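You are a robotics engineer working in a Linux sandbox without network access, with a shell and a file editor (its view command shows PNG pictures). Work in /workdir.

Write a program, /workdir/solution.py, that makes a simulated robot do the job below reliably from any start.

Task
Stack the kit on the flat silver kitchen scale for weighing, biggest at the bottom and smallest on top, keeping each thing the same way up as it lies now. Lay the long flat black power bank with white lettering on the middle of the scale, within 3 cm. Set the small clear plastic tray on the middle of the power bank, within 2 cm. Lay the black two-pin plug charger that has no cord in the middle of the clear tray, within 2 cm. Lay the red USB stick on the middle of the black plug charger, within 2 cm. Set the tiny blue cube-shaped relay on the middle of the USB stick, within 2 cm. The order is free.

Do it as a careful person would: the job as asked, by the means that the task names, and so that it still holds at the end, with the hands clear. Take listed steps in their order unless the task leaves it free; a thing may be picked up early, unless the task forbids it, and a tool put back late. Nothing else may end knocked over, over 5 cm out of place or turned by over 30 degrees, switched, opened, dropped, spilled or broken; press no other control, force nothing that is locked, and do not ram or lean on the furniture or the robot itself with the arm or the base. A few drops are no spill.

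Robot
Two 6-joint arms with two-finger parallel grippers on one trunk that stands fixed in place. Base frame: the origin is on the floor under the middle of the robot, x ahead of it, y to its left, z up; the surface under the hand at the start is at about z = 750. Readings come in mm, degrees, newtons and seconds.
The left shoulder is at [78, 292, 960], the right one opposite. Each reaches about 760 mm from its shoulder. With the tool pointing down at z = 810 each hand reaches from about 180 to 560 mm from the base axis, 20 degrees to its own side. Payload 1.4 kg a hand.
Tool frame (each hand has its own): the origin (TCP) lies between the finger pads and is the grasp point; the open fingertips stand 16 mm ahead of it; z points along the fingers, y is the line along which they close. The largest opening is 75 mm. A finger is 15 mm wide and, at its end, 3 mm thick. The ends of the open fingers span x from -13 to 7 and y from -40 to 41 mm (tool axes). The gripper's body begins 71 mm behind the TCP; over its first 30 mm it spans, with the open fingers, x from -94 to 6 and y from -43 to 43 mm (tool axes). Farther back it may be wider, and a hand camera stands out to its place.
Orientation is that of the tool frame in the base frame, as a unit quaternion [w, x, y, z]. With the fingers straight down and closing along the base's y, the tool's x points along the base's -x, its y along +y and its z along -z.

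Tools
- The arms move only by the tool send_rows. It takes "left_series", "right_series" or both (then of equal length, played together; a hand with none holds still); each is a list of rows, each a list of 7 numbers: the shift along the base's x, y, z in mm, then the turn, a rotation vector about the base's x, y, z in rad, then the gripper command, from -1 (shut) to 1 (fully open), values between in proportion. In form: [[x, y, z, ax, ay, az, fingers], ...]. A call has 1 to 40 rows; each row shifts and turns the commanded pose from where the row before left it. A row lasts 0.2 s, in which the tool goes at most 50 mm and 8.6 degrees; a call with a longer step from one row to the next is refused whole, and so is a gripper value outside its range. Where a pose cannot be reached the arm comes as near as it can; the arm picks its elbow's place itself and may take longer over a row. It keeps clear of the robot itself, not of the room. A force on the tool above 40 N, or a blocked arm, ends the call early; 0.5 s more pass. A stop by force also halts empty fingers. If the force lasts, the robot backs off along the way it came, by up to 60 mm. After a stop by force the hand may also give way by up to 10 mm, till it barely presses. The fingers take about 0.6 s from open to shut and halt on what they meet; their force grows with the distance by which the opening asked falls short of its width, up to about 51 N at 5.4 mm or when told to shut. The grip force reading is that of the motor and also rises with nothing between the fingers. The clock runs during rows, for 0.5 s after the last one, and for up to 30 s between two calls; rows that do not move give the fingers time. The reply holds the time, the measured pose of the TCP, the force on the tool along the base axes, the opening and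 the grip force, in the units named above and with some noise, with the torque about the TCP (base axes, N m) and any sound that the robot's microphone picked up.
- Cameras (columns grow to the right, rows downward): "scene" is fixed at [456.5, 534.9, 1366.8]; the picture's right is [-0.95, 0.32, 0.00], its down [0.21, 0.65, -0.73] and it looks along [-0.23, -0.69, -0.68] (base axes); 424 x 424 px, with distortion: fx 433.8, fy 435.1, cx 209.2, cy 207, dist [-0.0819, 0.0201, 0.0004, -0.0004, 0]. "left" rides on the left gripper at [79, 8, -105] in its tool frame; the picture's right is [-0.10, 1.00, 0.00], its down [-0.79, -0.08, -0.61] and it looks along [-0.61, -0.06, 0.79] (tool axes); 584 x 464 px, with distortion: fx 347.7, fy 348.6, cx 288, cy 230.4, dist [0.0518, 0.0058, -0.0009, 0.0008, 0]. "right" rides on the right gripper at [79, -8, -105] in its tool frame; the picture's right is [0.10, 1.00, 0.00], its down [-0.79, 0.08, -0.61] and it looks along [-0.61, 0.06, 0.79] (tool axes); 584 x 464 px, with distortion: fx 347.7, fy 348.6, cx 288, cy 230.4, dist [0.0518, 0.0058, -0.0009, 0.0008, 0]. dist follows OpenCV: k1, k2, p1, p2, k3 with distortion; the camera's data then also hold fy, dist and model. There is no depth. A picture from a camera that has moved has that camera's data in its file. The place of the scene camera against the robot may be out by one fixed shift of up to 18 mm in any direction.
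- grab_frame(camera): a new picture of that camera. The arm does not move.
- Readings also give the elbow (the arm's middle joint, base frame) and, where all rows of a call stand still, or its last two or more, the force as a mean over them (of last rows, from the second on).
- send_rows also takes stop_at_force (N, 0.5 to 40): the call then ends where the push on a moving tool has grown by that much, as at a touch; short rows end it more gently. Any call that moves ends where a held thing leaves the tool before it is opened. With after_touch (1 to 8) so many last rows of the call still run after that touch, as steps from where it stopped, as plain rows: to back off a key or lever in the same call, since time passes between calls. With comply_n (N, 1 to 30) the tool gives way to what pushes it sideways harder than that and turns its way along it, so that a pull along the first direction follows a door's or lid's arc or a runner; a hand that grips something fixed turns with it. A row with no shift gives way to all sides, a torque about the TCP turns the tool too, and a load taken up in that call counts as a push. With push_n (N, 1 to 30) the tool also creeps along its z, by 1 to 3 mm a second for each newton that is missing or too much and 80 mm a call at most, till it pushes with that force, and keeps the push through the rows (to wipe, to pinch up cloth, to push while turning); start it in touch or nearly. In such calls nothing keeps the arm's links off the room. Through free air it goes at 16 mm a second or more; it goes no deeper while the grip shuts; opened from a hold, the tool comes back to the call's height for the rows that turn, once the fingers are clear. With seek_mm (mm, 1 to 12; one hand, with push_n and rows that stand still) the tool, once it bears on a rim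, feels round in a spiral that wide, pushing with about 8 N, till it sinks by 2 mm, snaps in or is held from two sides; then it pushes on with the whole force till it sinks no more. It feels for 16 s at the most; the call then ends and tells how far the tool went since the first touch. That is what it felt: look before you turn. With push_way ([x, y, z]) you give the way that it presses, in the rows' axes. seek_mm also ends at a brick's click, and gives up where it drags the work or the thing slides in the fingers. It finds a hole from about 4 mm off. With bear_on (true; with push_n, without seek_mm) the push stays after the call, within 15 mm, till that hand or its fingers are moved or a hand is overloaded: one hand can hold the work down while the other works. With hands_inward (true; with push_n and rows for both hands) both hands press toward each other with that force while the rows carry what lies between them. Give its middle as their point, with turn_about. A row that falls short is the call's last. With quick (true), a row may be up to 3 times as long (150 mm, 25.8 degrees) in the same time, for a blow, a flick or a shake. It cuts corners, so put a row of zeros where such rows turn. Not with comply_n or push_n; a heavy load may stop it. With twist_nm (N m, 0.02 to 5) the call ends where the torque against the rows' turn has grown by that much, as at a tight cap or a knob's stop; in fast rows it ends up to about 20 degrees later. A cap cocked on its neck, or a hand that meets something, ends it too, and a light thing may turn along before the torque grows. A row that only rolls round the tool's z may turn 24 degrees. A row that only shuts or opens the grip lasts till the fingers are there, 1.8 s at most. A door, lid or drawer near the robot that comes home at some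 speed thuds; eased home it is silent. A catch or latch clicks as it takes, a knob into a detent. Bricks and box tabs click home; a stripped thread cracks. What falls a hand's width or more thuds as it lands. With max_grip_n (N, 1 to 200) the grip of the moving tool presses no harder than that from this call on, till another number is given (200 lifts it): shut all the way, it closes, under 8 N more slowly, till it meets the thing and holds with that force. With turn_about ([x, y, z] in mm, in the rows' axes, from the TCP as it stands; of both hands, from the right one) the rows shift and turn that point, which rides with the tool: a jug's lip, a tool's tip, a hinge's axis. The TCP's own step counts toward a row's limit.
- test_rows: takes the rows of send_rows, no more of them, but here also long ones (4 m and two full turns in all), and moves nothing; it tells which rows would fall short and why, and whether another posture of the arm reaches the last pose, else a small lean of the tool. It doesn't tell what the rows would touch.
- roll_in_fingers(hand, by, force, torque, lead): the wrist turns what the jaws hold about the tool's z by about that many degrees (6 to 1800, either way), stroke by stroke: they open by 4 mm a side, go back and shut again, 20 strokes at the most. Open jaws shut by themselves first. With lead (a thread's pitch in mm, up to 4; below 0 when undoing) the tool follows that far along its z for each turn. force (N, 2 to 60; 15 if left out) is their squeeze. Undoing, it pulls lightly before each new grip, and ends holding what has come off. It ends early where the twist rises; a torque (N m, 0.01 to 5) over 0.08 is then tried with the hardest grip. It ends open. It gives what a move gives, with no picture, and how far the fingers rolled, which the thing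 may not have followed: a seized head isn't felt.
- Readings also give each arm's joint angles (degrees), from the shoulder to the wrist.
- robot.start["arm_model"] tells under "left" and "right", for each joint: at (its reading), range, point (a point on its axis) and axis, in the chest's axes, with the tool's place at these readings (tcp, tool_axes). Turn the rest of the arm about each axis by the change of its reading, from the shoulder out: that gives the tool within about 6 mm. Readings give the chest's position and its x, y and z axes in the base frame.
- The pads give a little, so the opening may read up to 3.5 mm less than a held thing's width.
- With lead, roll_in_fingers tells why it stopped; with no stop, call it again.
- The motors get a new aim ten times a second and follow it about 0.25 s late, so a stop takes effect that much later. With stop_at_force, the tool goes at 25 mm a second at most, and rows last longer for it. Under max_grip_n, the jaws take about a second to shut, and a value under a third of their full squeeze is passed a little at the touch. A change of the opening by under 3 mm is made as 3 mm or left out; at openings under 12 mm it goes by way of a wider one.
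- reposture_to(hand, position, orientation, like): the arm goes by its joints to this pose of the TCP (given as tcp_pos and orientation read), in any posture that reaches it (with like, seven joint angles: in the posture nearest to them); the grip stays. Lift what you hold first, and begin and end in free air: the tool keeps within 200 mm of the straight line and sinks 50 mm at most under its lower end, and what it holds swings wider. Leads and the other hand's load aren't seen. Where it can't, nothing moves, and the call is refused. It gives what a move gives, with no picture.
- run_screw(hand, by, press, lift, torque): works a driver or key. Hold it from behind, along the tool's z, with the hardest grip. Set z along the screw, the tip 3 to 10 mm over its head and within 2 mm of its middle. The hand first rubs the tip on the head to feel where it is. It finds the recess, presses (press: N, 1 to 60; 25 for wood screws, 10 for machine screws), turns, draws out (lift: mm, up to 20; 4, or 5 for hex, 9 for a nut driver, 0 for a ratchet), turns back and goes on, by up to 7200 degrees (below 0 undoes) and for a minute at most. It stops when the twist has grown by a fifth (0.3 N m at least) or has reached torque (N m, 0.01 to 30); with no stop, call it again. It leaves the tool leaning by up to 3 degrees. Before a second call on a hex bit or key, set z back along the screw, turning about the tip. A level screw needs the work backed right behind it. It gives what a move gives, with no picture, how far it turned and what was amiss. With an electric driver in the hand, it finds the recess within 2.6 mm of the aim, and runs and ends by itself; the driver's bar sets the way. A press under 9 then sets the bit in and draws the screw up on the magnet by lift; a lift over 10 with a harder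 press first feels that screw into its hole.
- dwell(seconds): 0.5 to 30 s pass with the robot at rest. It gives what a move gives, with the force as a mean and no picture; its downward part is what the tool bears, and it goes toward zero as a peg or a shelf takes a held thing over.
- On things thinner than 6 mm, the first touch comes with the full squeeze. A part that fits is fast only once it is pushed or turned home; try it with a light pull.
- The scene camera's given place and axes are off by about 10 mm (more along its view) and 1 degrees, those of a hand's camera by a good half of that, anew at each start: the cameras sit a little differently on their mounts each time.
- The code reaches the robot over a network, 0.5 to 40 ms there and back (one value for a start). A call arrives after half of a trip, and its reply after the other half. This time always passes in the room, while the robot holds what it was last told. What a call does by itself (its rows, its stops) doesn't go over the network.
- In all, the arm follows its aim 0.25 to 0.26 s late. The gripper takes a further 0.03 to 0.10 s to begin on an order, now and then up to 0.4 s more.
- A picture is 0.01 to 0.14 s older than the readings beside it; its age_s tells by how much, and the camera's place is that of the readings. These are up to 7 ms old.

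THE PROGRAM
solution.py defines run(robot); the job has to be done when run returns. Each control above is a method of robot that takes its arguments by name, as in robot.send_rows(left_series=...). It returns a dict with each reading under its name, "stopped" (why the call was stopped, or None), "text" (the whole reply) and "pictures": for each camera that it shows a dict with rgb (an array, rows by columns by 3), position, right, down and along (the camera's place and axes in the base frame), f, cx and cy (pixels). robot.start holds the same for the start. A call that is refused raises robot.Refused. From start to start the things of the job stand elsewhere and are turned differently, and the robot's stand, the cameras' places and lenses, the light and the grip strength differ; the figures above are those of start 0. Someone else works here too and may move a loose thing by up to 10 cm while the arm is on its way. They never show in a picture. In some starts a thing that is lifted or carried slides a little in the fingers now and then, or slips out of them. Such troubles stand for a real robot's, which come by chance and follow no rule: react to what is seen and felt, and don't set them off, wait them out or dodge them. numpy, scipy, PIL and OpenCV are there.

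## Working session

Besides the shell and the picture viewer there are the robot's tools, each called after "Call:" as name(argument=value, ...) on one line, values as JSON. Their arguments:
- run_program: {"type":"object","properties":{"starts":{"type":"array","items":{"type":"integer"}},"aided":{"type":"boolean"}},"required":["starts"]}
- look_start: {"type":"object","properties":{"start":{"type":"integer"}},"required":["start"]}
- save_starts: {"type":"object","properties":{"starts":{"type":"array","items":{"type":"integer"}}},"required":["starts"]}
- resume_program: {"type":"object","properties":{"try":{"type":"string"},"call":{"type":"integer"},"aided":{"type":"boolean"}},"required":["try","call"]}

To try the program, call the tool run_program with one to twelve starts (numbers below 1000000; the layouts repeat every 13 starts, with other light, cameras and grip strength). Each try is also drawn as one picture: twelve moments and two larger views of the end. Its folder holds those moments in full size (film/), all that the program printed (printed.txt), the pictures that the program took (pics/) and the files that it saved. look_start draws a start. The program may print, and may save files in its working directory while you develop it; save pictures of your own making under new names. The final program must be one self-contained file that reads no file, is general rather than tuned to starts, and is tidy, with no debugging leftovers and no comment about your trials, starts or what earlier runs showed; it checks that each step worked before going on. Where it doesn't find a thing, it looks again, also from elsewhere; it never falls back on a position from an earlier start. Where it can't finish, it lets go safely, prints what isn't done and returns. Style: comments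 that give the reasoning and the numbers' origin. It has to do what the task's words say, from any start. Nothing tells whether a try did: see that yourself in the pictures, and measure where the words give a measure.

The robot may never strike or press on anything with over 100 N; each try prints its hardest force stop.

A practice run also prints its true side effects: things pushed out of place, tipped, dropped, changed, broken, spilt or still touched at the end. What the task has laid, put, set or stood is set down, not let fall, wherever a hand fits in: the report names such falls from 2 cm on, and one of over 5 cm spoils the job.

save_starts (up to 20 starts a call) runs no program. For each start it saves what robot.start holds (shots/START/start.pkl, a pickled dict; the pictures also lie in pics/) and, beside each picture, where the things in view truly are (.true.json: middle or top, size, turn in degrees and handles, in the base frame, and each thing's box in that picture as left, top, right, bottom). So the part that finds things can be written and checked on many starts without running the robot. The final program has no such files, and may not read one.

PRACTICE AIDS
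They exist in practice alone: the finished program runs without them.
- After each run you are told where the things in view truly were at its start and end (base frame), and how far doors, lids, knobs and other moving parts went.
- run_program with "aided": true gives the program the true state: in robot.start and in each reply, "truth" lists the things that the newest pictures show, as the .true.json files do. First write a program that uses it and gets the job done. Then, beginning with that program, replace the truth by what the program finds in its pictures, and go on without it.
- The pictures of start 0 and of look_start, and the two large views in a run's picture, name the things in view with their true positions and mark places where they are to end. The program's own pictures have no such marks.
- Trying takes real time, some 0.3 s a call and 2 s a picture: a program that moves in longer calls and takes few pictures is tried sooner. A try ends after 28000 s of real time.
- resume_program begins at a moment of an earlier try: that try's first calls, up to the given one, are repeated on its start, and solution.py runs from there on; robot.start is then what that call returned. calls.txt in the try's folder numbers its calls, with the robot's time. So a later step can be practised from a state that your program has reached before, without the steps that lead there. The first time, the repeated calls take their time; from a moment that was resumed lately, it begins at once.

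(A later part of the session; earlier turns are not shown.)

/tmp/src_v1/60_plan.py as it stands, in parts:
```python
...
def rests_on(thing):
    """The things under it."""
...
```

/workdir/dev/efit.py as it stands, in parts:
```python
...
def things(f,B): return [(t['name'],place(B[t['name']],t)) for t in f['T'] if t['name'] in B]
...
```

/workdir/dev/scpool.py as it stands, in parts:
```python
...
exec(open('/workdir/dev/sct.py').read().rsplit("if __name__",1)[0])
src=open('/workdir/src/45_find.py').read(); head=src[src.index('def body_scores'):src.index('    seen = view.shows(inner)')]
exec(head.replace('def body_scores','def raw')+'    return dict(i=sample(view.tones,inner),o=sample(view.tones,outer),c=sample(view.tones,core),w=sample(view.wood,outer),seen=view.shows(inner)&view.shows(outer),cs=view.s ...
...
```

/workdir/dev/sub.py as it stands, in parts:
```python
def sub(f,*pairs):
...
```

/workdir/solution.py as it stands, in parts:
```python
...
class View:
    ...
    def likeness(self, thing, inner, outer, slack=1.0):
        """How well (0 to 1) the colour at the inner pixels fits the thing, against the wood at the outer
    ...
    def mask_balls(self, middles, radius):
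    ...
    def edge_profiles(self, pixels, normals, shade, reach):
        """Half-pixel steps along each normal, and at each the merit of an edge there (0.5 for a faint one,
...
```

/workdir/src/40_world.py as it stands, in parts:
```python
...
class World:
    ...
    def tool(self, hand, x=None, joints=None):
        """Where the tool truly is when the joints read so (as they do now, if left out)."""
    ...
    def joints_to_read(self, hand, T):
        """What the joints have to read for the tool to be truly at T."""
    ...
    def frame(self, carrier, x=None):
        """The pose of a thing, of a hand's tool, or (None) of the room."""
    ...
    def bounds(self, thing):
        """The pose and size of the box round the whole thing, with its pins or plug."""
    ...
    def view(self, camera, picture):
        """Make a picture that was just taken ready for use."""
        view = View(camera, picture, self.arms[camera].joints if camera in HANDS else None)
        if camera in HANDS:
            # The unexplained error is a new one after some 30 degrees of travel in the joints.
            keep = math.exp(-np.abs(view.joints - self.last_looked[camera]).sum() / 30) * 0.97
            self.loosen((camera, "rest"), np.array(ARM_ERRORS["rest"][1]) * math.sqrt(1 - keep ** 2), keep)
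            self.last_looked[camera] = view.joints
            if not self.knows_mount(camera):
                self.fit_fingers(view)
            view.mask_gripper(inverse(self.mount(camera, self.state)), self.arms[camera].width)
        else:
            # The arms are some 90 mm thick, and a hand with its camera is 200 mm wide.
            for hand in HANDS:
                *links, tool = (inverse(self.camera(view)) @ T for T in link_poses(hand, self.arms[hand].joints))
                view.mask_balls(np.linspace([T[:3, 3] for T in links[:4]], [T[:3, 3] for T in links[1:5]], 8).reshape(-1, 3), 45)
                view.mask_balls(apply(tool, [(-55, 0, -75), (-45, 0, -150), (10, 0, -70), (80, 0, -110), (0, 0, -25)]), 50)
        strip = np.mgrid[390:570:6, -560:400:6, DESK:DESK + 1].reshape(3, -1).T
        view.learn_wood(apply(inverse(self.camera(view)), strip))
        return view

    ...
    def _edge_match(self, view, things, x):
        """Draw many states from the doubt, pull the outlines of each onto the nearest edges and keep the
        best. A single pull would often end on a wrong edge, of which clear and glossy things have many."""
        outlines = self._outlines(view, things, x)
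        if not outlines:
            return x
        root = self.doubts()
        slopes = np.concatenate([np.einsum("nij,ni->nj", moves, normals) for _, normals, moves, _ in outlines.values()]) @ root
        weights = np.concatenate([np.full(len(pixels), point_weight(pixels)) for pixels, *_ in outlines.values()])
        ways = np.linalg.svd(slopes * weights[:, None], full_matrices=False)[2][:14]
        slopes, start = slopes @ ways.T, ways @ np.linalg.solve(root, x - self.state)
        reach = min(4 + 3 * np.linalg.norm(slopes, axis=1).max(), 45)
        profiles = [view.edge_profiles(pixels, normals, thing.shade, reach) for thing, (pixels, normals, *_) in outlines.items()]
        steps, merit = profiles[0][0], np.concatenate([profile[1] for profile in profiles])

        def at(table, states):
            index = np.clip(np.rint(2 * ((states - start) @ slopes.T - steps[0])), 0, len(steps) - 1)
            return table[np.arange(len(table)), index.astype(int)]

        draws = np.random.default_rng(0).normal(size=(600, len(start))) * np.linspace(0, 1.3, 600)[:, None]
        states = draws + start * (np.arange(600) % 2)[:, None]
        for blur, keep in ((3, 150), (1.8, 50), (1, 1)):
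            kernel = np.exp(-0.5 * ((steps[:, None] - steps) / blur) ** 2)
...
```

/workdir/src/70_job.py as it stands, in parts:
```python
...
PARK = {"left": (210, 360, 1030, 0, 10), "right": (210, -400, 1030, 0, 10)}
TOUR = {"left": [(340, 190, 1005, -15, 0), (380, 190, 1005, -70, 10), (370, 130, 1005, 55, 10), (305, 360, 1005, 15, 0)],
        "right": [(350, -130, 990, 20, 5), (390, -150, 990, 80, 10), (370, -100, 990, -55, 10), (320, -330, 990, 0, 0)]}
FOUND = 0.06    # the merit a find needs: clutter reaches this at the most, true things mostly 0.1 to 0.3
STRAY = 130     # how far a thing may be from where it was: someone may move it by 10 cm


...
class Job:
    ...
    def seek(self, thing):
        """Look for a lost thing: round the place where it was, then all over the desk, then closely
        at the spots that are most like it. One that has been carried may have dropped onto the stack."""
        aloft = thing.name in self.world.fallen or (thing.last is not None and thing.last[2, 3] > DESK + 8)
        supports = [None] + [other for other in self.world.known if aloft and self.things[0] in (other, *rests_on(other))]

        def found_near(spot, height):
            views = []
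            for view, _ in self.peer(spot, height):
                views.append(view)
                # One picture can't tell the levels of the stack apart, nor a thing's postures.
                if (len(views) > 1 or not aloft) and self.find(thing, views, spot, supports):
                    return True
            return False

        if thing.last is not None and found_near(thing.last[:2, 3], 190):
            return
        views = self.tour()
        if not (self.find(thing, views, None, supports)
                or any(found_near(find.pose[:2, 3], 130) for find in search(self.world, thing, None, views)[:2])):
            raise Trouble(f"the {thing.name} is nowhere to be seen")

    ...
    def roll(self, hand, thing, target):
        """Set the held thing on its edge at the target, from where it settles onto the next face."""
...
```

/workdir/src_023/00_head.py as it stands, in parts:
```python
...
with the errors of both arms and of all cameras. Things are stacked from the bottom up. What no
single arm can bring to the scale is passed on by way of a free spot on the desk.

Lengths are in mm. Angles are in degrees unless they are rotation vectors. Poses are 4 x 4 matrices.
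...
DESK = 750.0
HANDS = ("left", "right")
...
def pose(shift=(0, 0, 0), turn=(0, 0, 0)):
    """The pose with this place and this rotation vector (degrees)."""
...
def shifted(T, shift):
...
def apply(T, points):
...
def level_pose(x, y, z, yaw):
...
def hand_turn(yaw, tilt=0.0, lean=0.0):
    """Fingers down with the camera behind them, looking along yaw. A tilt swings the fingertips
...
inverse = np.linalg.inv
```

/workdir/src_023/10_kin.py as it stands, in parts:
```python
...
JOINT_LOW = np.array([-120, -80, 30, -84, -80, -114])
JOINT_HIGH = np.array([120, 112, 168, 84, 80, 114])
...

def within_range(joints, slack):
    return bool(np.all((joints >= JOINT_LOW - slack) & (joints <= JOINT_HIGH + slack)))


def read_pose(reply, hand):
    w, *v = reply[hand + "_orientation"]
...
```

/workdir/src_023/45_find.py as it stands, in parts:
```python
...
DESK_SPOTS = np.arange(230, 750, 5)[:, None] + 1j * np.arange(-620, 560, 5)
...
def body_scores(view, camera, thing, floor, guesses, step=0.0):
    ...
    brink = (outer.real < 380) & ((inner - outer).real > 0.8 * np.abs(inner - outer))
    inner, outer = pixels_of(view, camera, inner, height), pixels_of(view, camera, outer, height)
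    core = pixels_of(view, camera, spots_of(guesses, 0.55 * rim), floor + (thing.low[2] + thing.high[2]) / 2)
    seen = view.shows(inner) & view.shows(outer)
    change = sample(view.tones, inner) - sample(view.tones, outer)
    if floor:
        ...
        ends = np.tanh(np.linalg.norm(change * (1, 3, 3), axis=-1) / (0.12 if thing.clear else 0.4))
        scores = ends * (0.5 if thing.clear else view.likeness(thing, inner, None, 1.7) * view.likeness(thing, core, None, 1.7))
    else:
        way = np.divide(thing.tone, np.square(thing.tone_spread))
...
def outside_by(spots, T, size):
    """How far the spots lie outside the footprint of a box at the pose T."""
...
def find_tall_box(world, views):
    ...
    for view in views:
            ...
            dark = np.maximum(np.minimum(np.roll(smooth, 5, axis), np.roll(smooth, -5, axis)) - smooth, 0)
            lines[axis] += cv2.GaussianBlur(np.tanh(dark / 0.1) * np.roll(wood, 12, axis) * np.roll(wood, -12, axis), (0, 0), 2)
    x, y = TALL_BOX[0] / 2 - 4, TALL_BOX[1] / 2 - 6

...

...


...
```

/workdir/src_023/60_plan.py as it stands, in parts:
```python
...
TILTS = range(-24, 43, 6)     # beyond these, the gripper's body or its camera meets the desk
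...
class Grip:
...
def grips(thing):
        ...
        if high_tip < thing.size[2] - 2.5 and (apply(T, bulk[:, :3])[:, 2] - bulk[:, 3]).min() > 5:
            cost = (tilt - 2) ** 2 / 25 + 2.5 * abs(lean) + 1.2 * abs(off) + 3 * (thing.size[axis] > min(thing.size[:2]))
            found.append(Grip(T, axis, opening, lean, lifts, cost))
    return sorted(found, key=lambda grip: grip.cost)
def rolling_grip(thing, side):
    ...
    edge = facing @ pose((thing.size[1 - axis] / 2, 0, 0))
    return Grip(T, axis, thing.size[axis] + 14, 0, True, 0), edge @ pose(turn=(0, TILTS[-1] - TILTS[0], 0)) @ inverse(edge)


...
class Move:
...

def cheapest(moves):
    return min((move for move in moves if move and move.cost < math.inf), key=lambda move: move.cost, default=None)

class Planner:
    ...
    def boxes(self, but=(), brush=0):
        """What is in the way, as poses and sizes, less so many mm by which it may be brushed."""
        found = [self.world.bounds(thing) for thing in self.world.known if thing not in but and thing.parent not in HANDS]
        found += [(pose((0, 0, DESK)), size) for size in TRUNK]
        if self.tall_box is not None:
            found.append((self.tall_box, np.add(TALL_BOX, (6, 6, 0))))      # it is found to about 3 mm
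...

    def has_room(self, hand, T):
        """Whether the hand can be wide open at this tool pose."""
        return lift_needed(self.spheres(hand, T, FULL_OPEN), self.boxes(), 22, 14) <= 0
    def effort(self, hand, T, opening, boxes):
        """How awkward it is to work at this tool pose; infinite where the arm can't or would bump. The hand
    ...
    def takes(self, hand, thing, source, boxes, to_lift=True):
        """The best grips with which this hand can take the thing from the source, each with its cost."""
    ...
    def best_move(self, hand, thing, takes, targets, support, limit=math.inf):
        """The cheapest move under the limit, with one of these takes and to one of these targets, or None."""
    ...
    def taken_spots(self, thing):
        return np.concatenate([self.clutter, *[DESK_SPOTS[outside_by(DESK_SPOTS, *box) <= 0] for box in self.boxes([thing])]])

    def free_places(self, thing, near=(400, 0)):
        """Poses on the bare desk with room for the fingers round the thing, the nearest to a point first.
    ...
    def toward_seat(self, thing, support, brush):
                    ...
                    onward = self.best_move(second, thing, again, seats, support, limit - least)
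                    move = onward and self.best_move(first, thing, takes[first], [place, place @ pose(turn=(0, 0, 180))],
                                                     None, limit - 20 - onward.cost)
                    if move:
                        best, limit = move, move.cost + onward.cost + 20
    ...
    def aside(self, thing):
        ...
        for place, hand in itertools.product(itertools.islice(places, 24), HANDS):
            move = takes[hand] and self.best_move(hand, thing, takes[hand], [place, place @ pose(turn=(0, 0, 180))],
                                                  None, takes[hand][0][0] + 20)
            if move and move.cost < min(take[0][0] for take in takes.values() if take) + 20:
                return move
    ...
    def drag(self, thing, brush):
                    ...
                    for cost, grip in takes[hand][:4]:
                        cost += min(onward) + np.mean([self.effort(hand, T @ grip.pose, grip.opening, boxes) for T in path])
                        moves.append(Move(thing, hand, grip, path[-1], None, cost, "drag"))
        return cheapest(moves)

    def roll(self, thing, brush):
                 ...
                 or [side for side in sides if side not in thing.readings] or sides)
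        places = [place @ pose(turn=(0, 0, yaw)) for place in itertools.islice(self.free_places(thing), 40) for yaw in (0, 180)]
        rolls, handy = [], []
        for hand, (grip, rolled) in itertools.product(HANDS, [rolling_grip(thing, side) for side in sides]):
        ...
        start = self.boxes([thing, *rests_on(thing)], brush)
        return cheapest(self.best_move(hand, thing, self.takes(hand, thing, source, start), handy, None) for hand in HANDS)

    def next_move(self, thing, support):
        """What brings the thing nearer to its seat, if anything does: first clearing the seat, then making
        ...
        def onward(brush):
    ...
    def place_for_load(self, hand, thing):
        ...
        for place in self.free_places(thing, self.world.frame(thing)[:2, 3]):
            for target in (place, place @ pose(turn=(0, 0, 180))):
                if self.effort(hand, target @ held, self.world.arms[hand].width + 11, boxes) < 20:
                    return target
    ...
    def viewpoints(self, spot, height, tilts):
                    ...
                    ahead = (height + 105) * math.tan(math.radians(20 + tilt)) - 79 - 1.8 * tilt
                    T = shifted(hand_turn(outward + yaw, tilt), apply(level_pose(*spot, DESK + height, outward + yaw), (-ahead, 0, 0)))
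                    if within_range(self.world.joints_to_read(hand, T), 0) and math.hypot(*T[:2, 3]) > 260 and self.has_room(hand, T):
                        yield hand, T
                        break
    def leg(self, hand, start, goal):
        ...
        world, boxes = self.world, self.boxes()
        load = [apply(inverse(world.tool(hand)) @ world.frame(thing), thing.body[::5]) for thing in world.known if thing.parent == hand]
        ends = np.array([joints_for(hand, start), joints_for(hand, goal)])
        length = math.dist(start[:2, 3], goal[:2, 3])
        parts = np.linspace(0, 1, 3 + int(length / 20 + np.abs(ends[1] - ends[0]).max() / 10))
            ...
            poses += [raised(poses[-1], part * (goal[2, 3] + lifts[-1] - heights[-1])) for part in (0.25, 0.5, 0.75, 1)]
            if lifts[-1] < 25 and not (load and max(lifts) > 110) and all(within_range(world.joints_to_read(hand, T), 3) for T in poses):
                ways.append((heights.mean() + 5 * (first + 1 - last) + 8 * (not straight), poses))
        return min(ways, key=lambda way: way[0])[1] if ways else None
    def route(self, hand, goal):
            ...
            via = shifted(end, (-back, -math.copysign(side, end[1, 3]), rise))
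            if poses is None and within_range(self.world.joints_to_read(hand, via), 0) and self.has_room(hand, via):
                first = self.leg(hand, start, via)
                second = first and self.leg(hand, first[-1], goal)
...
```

```bash
cd /workdir && python - <<'E'
exec(open('/workdir/dev/sub.py').read())
sub('00_head.py','''single arm can bring to the scale is passed on by way of a free spot on the desk.
''','''single arm can bring to the scale is passed on by way of a free spot on the desk. Loads are carried
low; one that slips out is sought anew and, if it has tumbled, rolled back onto its underside.
''')
sub('40_world.py','''                view.mask_balls(np.linspace([T[:3, 3] for T in links[:4]], [T[:3, 3] for T in links[1:5]], 8).reshape(-1, 3), 45)
                view.mask_balls(apply(tool, [(-55, 0, -75), (-45, 0, -150), (10, 0, -70), (80, 0, -110), (0, 0, -25)]), 50)
        strip = np.mgrid''','''                joints = [T[:3, 3] for T in links[:5]]
                gripper = [(-55, 0, -75), (-45, 0, -150), (10, 0, -70), (80, 0, -110), (0, 0, -25)]
                view.mask_balls(np.linspace(joints[:-1], joints[1:], 8).reshape(-1, 3), 45)
                view.mask_balls(apply(tool, gripper), 50)
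        # The desk's front edge is at x = 270 to 370, and its clutter begins some 270 mm behind that.
        strip = np.mgrid''',
'''        slopes = np.concatenate([np.einsum("nij,ni->nj", moves, normals) for _, normals, moves, _ in outlines.values()]) @ root
''','''        slopes = np.concatenate([np.einsum("nij,ni->nj", moves, normals) @ root
                                 for _, normals, moves, _ in outlines.values()])
''',
'''        profiles = [view.edge_profiles(pixels, normals, thing.shade, reach) for thing, (pixels, normals, *_) in outlines.items()]
''','''        profiles = [view.edge_profiles(pixels, normals, thing.shade, reach)
                    for thing, (pixels, normals, *_) in outlines.items()]
''')
sub('45_find.py','''        scores = ends * (0.5 if thing.clear else view.likeness(thing, inner, None, 1.7) * view.likeness(thing, core, None, 1.7))
''','''        colour = view.likeness(thing, inner, None, 1.7) * view.likeness(thing, core, None, 1.7)
        scores = ends * (0.5 if thing.clear else colour)
''',
'''            lines[axis] += cv2.GaussianBlur(np.tanh(dark / 0.1) * np.roll(wood, 12, axis) * np.roll(wood, -12, axis), (0, 0), 2)
''','''            on_wood = np.roll(wood, 12, axis) * np.roll(wood, -12, axis)
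            lines[axis] += cv2.GaussianBlur(np.tanh(dark / 0.1) * on_wood, (0, 0), 2)
''')
sub('60_plan.py','''            cost = (tilt - 2) ** 2 / 25 + 2.5 * abs(lean) + 1.2 * abs(off) + 3 * (thing.size[axis] > min(thing.size[:2]))
''','''            lengthwise = thing.size[axis] > min(thing.size[:2])
            cost = (tilt - 2) ** 2 / 25 + 2.5 * abs(lean) + 1.2 * abs(off) + 3 * lengthwise
''',
'''    return Grip(T, axis, thing.size[axis] + 14, 0, True, 0), edge @ pose(turn=(0, TILTS[-1] - TILTS[0], 0)) @ inverse(edge)
''','''    rolled = edge @ pose(turn=(0, TILTS[-1] - TILTS[0], 0)) @ inverse(edge)
    return Grip(T, axis, thing.size[axis] + 14, 0, True, 0), rolled
''',
'''        found = [self.world.bounds(thing) for thing in self.world.known if thing not in but and thing.parent not in HANDS]
''','''        found = [self.world.bounds(thing) for thing in self.world.known
                 if thing not in but and thing.parent not in HANDS]
''',
'''        return np.concatenate([self.clutter, *[DESK_SPOTS[outside_by(DESK_SPOTS, *box) <= 0] for box in self.boxes([thing])]])
''','''        """The spots of the desk that other things take up."""
        under_boxes = [DESK_SPOTS[outside_by(DESK_SPOTS, *box) <= 0] for box in self.boxes([thing])]
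        return np.concatenate([self.clutter, *under_boxes])
''',
'''                    move = onward and self.best_move(first, thing, takes[first], [place, place @ pose(turn=(0, 0, 180))],
                                                     None, limit - 20 - onward.cost)
''','''                    move = onward and self.best_move(first, thing, takes[first], both_ways(place), None,
                                                     limit - 20 - onward.cost)
''',
'''            move = takes[hand] and self.best_move(hand, thing, takes[hand], [place, place @ pose(turn=(0, 0, 180))],
                                                  None, takes[hand][0][0] + 20)
''','''            move = takes[hand] and self.best_move(hand, thing, takes[hand], both_ways(place), None,
                                                  takes[hand][0][0] + 20)
''',
'''                        cost += min(onward) + np.mean([self.effort(hand, T @ grip.pose, grip.opening, boxes) for T in path])
                        moves.append(Move(thing, hand, grip, path[-1], None, cost, "drag"))
''','''                        cost += np.mean([self.effort(hand, T @ grip.pose, grip.opening, boxes) for T in path])
                        moves.append(Move(thing, hand, grip, path[-1], None, cost + min(onward), "drag"))
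''',
'''        places = [place @ pose(turn=(0, 0, yaw)) for place in itertools.islice(self.free_places(thing), 40) for yaw in (0, 180)]
''','''        places = [T for place in itertools.islice(self.free_places(thing), 40) for T in both_ways(place)]
''',
'''        return cheapest(self.best_move(hand, thing, self.takes(hand, thing, source, start), handy, None) for hand in HANDS)
''','''        return cheapest(self.best_move(hand, thing, self.takes(hand, thing, source, start), handy, None)
                        for hand in HANDS)
''',
'''            for target in (place, place @ pose(turn=(0, 0, 180))):
''','''            for target in both_ways(place):
''',
'''                    T = shifted(hand_turn(outward + yaw, tilt), apply(level_pose(*spot, DESK + height, outward + yaw), (-ahead, 0, 0)))
                    if within_range(self.world.joints_to_read(hand, T), 0) and math.hypot(*T[:2, 3]) > 260 and self.has_room(hand, T):
''','''                    T = level_pose(*spot, DESK + height, outward + yaw) @ shifted(hand_turn(0, tilt), (-ahead, 0, 0))
                    if math.hypot(*T[:2, 3]) > 260 and self.reaches(hand, T) and self.has_room(hand, T):
''',
'''        load = [apply(inverse(world.tool(hand)) @ world.frame(thing), thing.body[::5]) for thing in world.known if thing.parent == hand]
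''','''        load = [apply(inverse(world.tool(hand)) @ world.frame(thing), thing.body[::5])
                for thing in world.known if thing.parent == hand]
''',
'''            if lifts[-1] < 25 and not (load and max(lifts) > 110) and all(within_range(world.joints_to_read(hand, T), 3) for T in poses):
''','''            if lifts[-1] < 25 and not (load and max(lifts) > 110) and all(self.reaches(hand, T, 3) for T in poses):
''',
'''            if poses is None and within_range(self.world.joints_to_read(hand, via), 0) and self.has_room(hand, via):
''','''            if poses is None and self.reaches(hand, via) and self.has_room(hand, via):
''',
'''    def has_room(self, hand, T):
''','''    def reaches(self, hand, T, slack=0):
        joints = self.world.joints_to_read(hand, T)
        return bool(np.all((joints >= JOINT_LOW - slack) & (joints <= JOINT_HIGH + slack)))

    def has_room(self, hand, T):
''',
'''def cheapest(moves):
''','''def both_ways(T):
    return [T, T @ pose(turn=(0, 0, 180))]


def cheapest(moves):
''')
sub('10_kin.py','''def within_range(joints, slack):
    return bool(np.all((joints >= JOINT_LOW - slack) & (joints <= JOINT_HIGH + slack)))


''','')
sub('70_job.py','''TOUR = {"left": [(340, 190, 1005, -15, 0), (380, 190, 1005, -70, 10), (370, 130, 1005, 55, 10), (305, 360, 1005, 15, 0)],
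        "right": [(350, -130, 990, 20, 5), (390, -150, 990, 80, 10), (370, -100, 990, -55, 10), (320, -330, 990, 0, 0)]}
''','''TOUR = {
    "left": [(340, 190, 1005, -15, 0), (380, 190, 1005, -70, 10), (370, 130, 1005, 55, 10), (305, 360, 1005, 15, 0)],
    "right": [(350, -130, 990, 20, 5), (390, -150, 990, 80, 10), (370, -100, 990, -55, 10), (320, -330, 990, 0, 0)],
}
''',
'''        supports = [None] + [other for other in self.world.known if aloft and self.things[0] in (other, *rests_on(other))]
''','''        stack = [other for other in self.world.known if self.things[0] in (other, *rests_on(other))]
        supports = [None, *stack] if aloft else [None]
''')
E
grep -n "within_range" src/*.py dev/*.py; awk 'length>120{print FILENAME":"FNR":"$0}' src/*.py; ./build.sh final; python - <<'E'
import ast,re,collections
s=open('/workdir/solution.py').read(); t=ast.parse(s)
defs=[n.name for n in ast.walk(t) if isinstance(n,(ast.FunctionDef,ast.ClassDef))]+[x.id for n in t.body if isinstance(n,ast.Assign) for x in n.targets if isinstance(x,ast.Name)]
for d in defs:
    if len(re.findall(r'\b'+d+r'\b',s))<2: print('unused',d)
for f in ast.walk(t):
    if isinstance(f,ast.FunctionDef):
        st={n.id for n in ast.walk(f) if isinstance(n,ast.Name) and isinstance(n.ctx,ast.Store)}|{a.arg for a in f.args.args}
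        ld={n.id for n in ast.walk(f) if isinstance(n,ast.Name) and isinstance(n.ctx,ast.Load)}
        if st-ld-{'_','self'}: print(f.name,st-ld-{'_','self'})
print(re.findall(r'\n{4,}',s).__len__(), [m for m in re.findall(r'.*\n\n# -----.*',s) if not m.startswith('\n')])
E
```

```text
1824 solution.py
unused __post_init__
0 []
```

```bash
cd /workdir && export OMP_NUM_THREADS=1 && python - <<'E'
exec(open('/workdir/dev/sub.py').read())
sub('40_world.py',"""        # The desk's front edge is at x = 270 to 370, and its clutter begins some 270 mm behind that.
""","""        # This strip lies between the desk's front edge and its clutter, wherever the robot stands.
""")
E
./build.sh final; (timeout 500 python dev/plansim.py "[0]" | cut -c1-30 > /tmp/p0.txt & timeout 500 python dev/rollsim.py 0 2>&1 | tail -4 | cut -c1-200; wait); cat /tmp/p0.txt | tr '\n' ';'; python dev/refit.py 023_start127 "[100,102,170]"
```

```text
1824 solution.py
11 False ok 1s pl:r t42 l0 o0 y54 e101
11 False ok 3s re:l t0 l0 o0 y5 e110 | re:r t42 l0 o0 y45 e124
12 True ok 5s pl:r t0 l0 o0 y-82 e89 | pl:r t42 l0 o0 y44 e123
12 True ok 4s re:r t6 l0 o0 y-82 e122 | re:l t42 l0 o0 y-45 e124
0 0 ok 21s po:r t0 l0 o0 y0 e6;0 1 ok 18s po:r t6 l0 o0 y0 e5;0 2 ok 22s po:l t30 l0 o0 y0 e;0 3 ok 12s po:r t12 l0 o0 y0 e;0 4 ok 16s po:r t0 l0 o0 y0 e8;0 5 ok 12s po:r t6 l0 o0 y0 e5;0 6 ok 12s po:l t18 l0 o0 y0 e;0 7 ok 23s po:r t6 l0 o0 y0 e5;0 8 ok 12s po:r t0 l0 o0 y0 e8;0 9 ok 14s po:r t0 l0 o0 y0 e6;0 10 ok 13s po:r t0 l0 o0 y0 e;0 11 ok 10s po:r t12 l0 o0 y0 ;0 12 ok 6s po:r t0 l0 o0 y0 e9;023_start127 [100 cl40>41 US93>93] [102 cl42>42] [170 cl70>50]  g0.60 t0.7
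```

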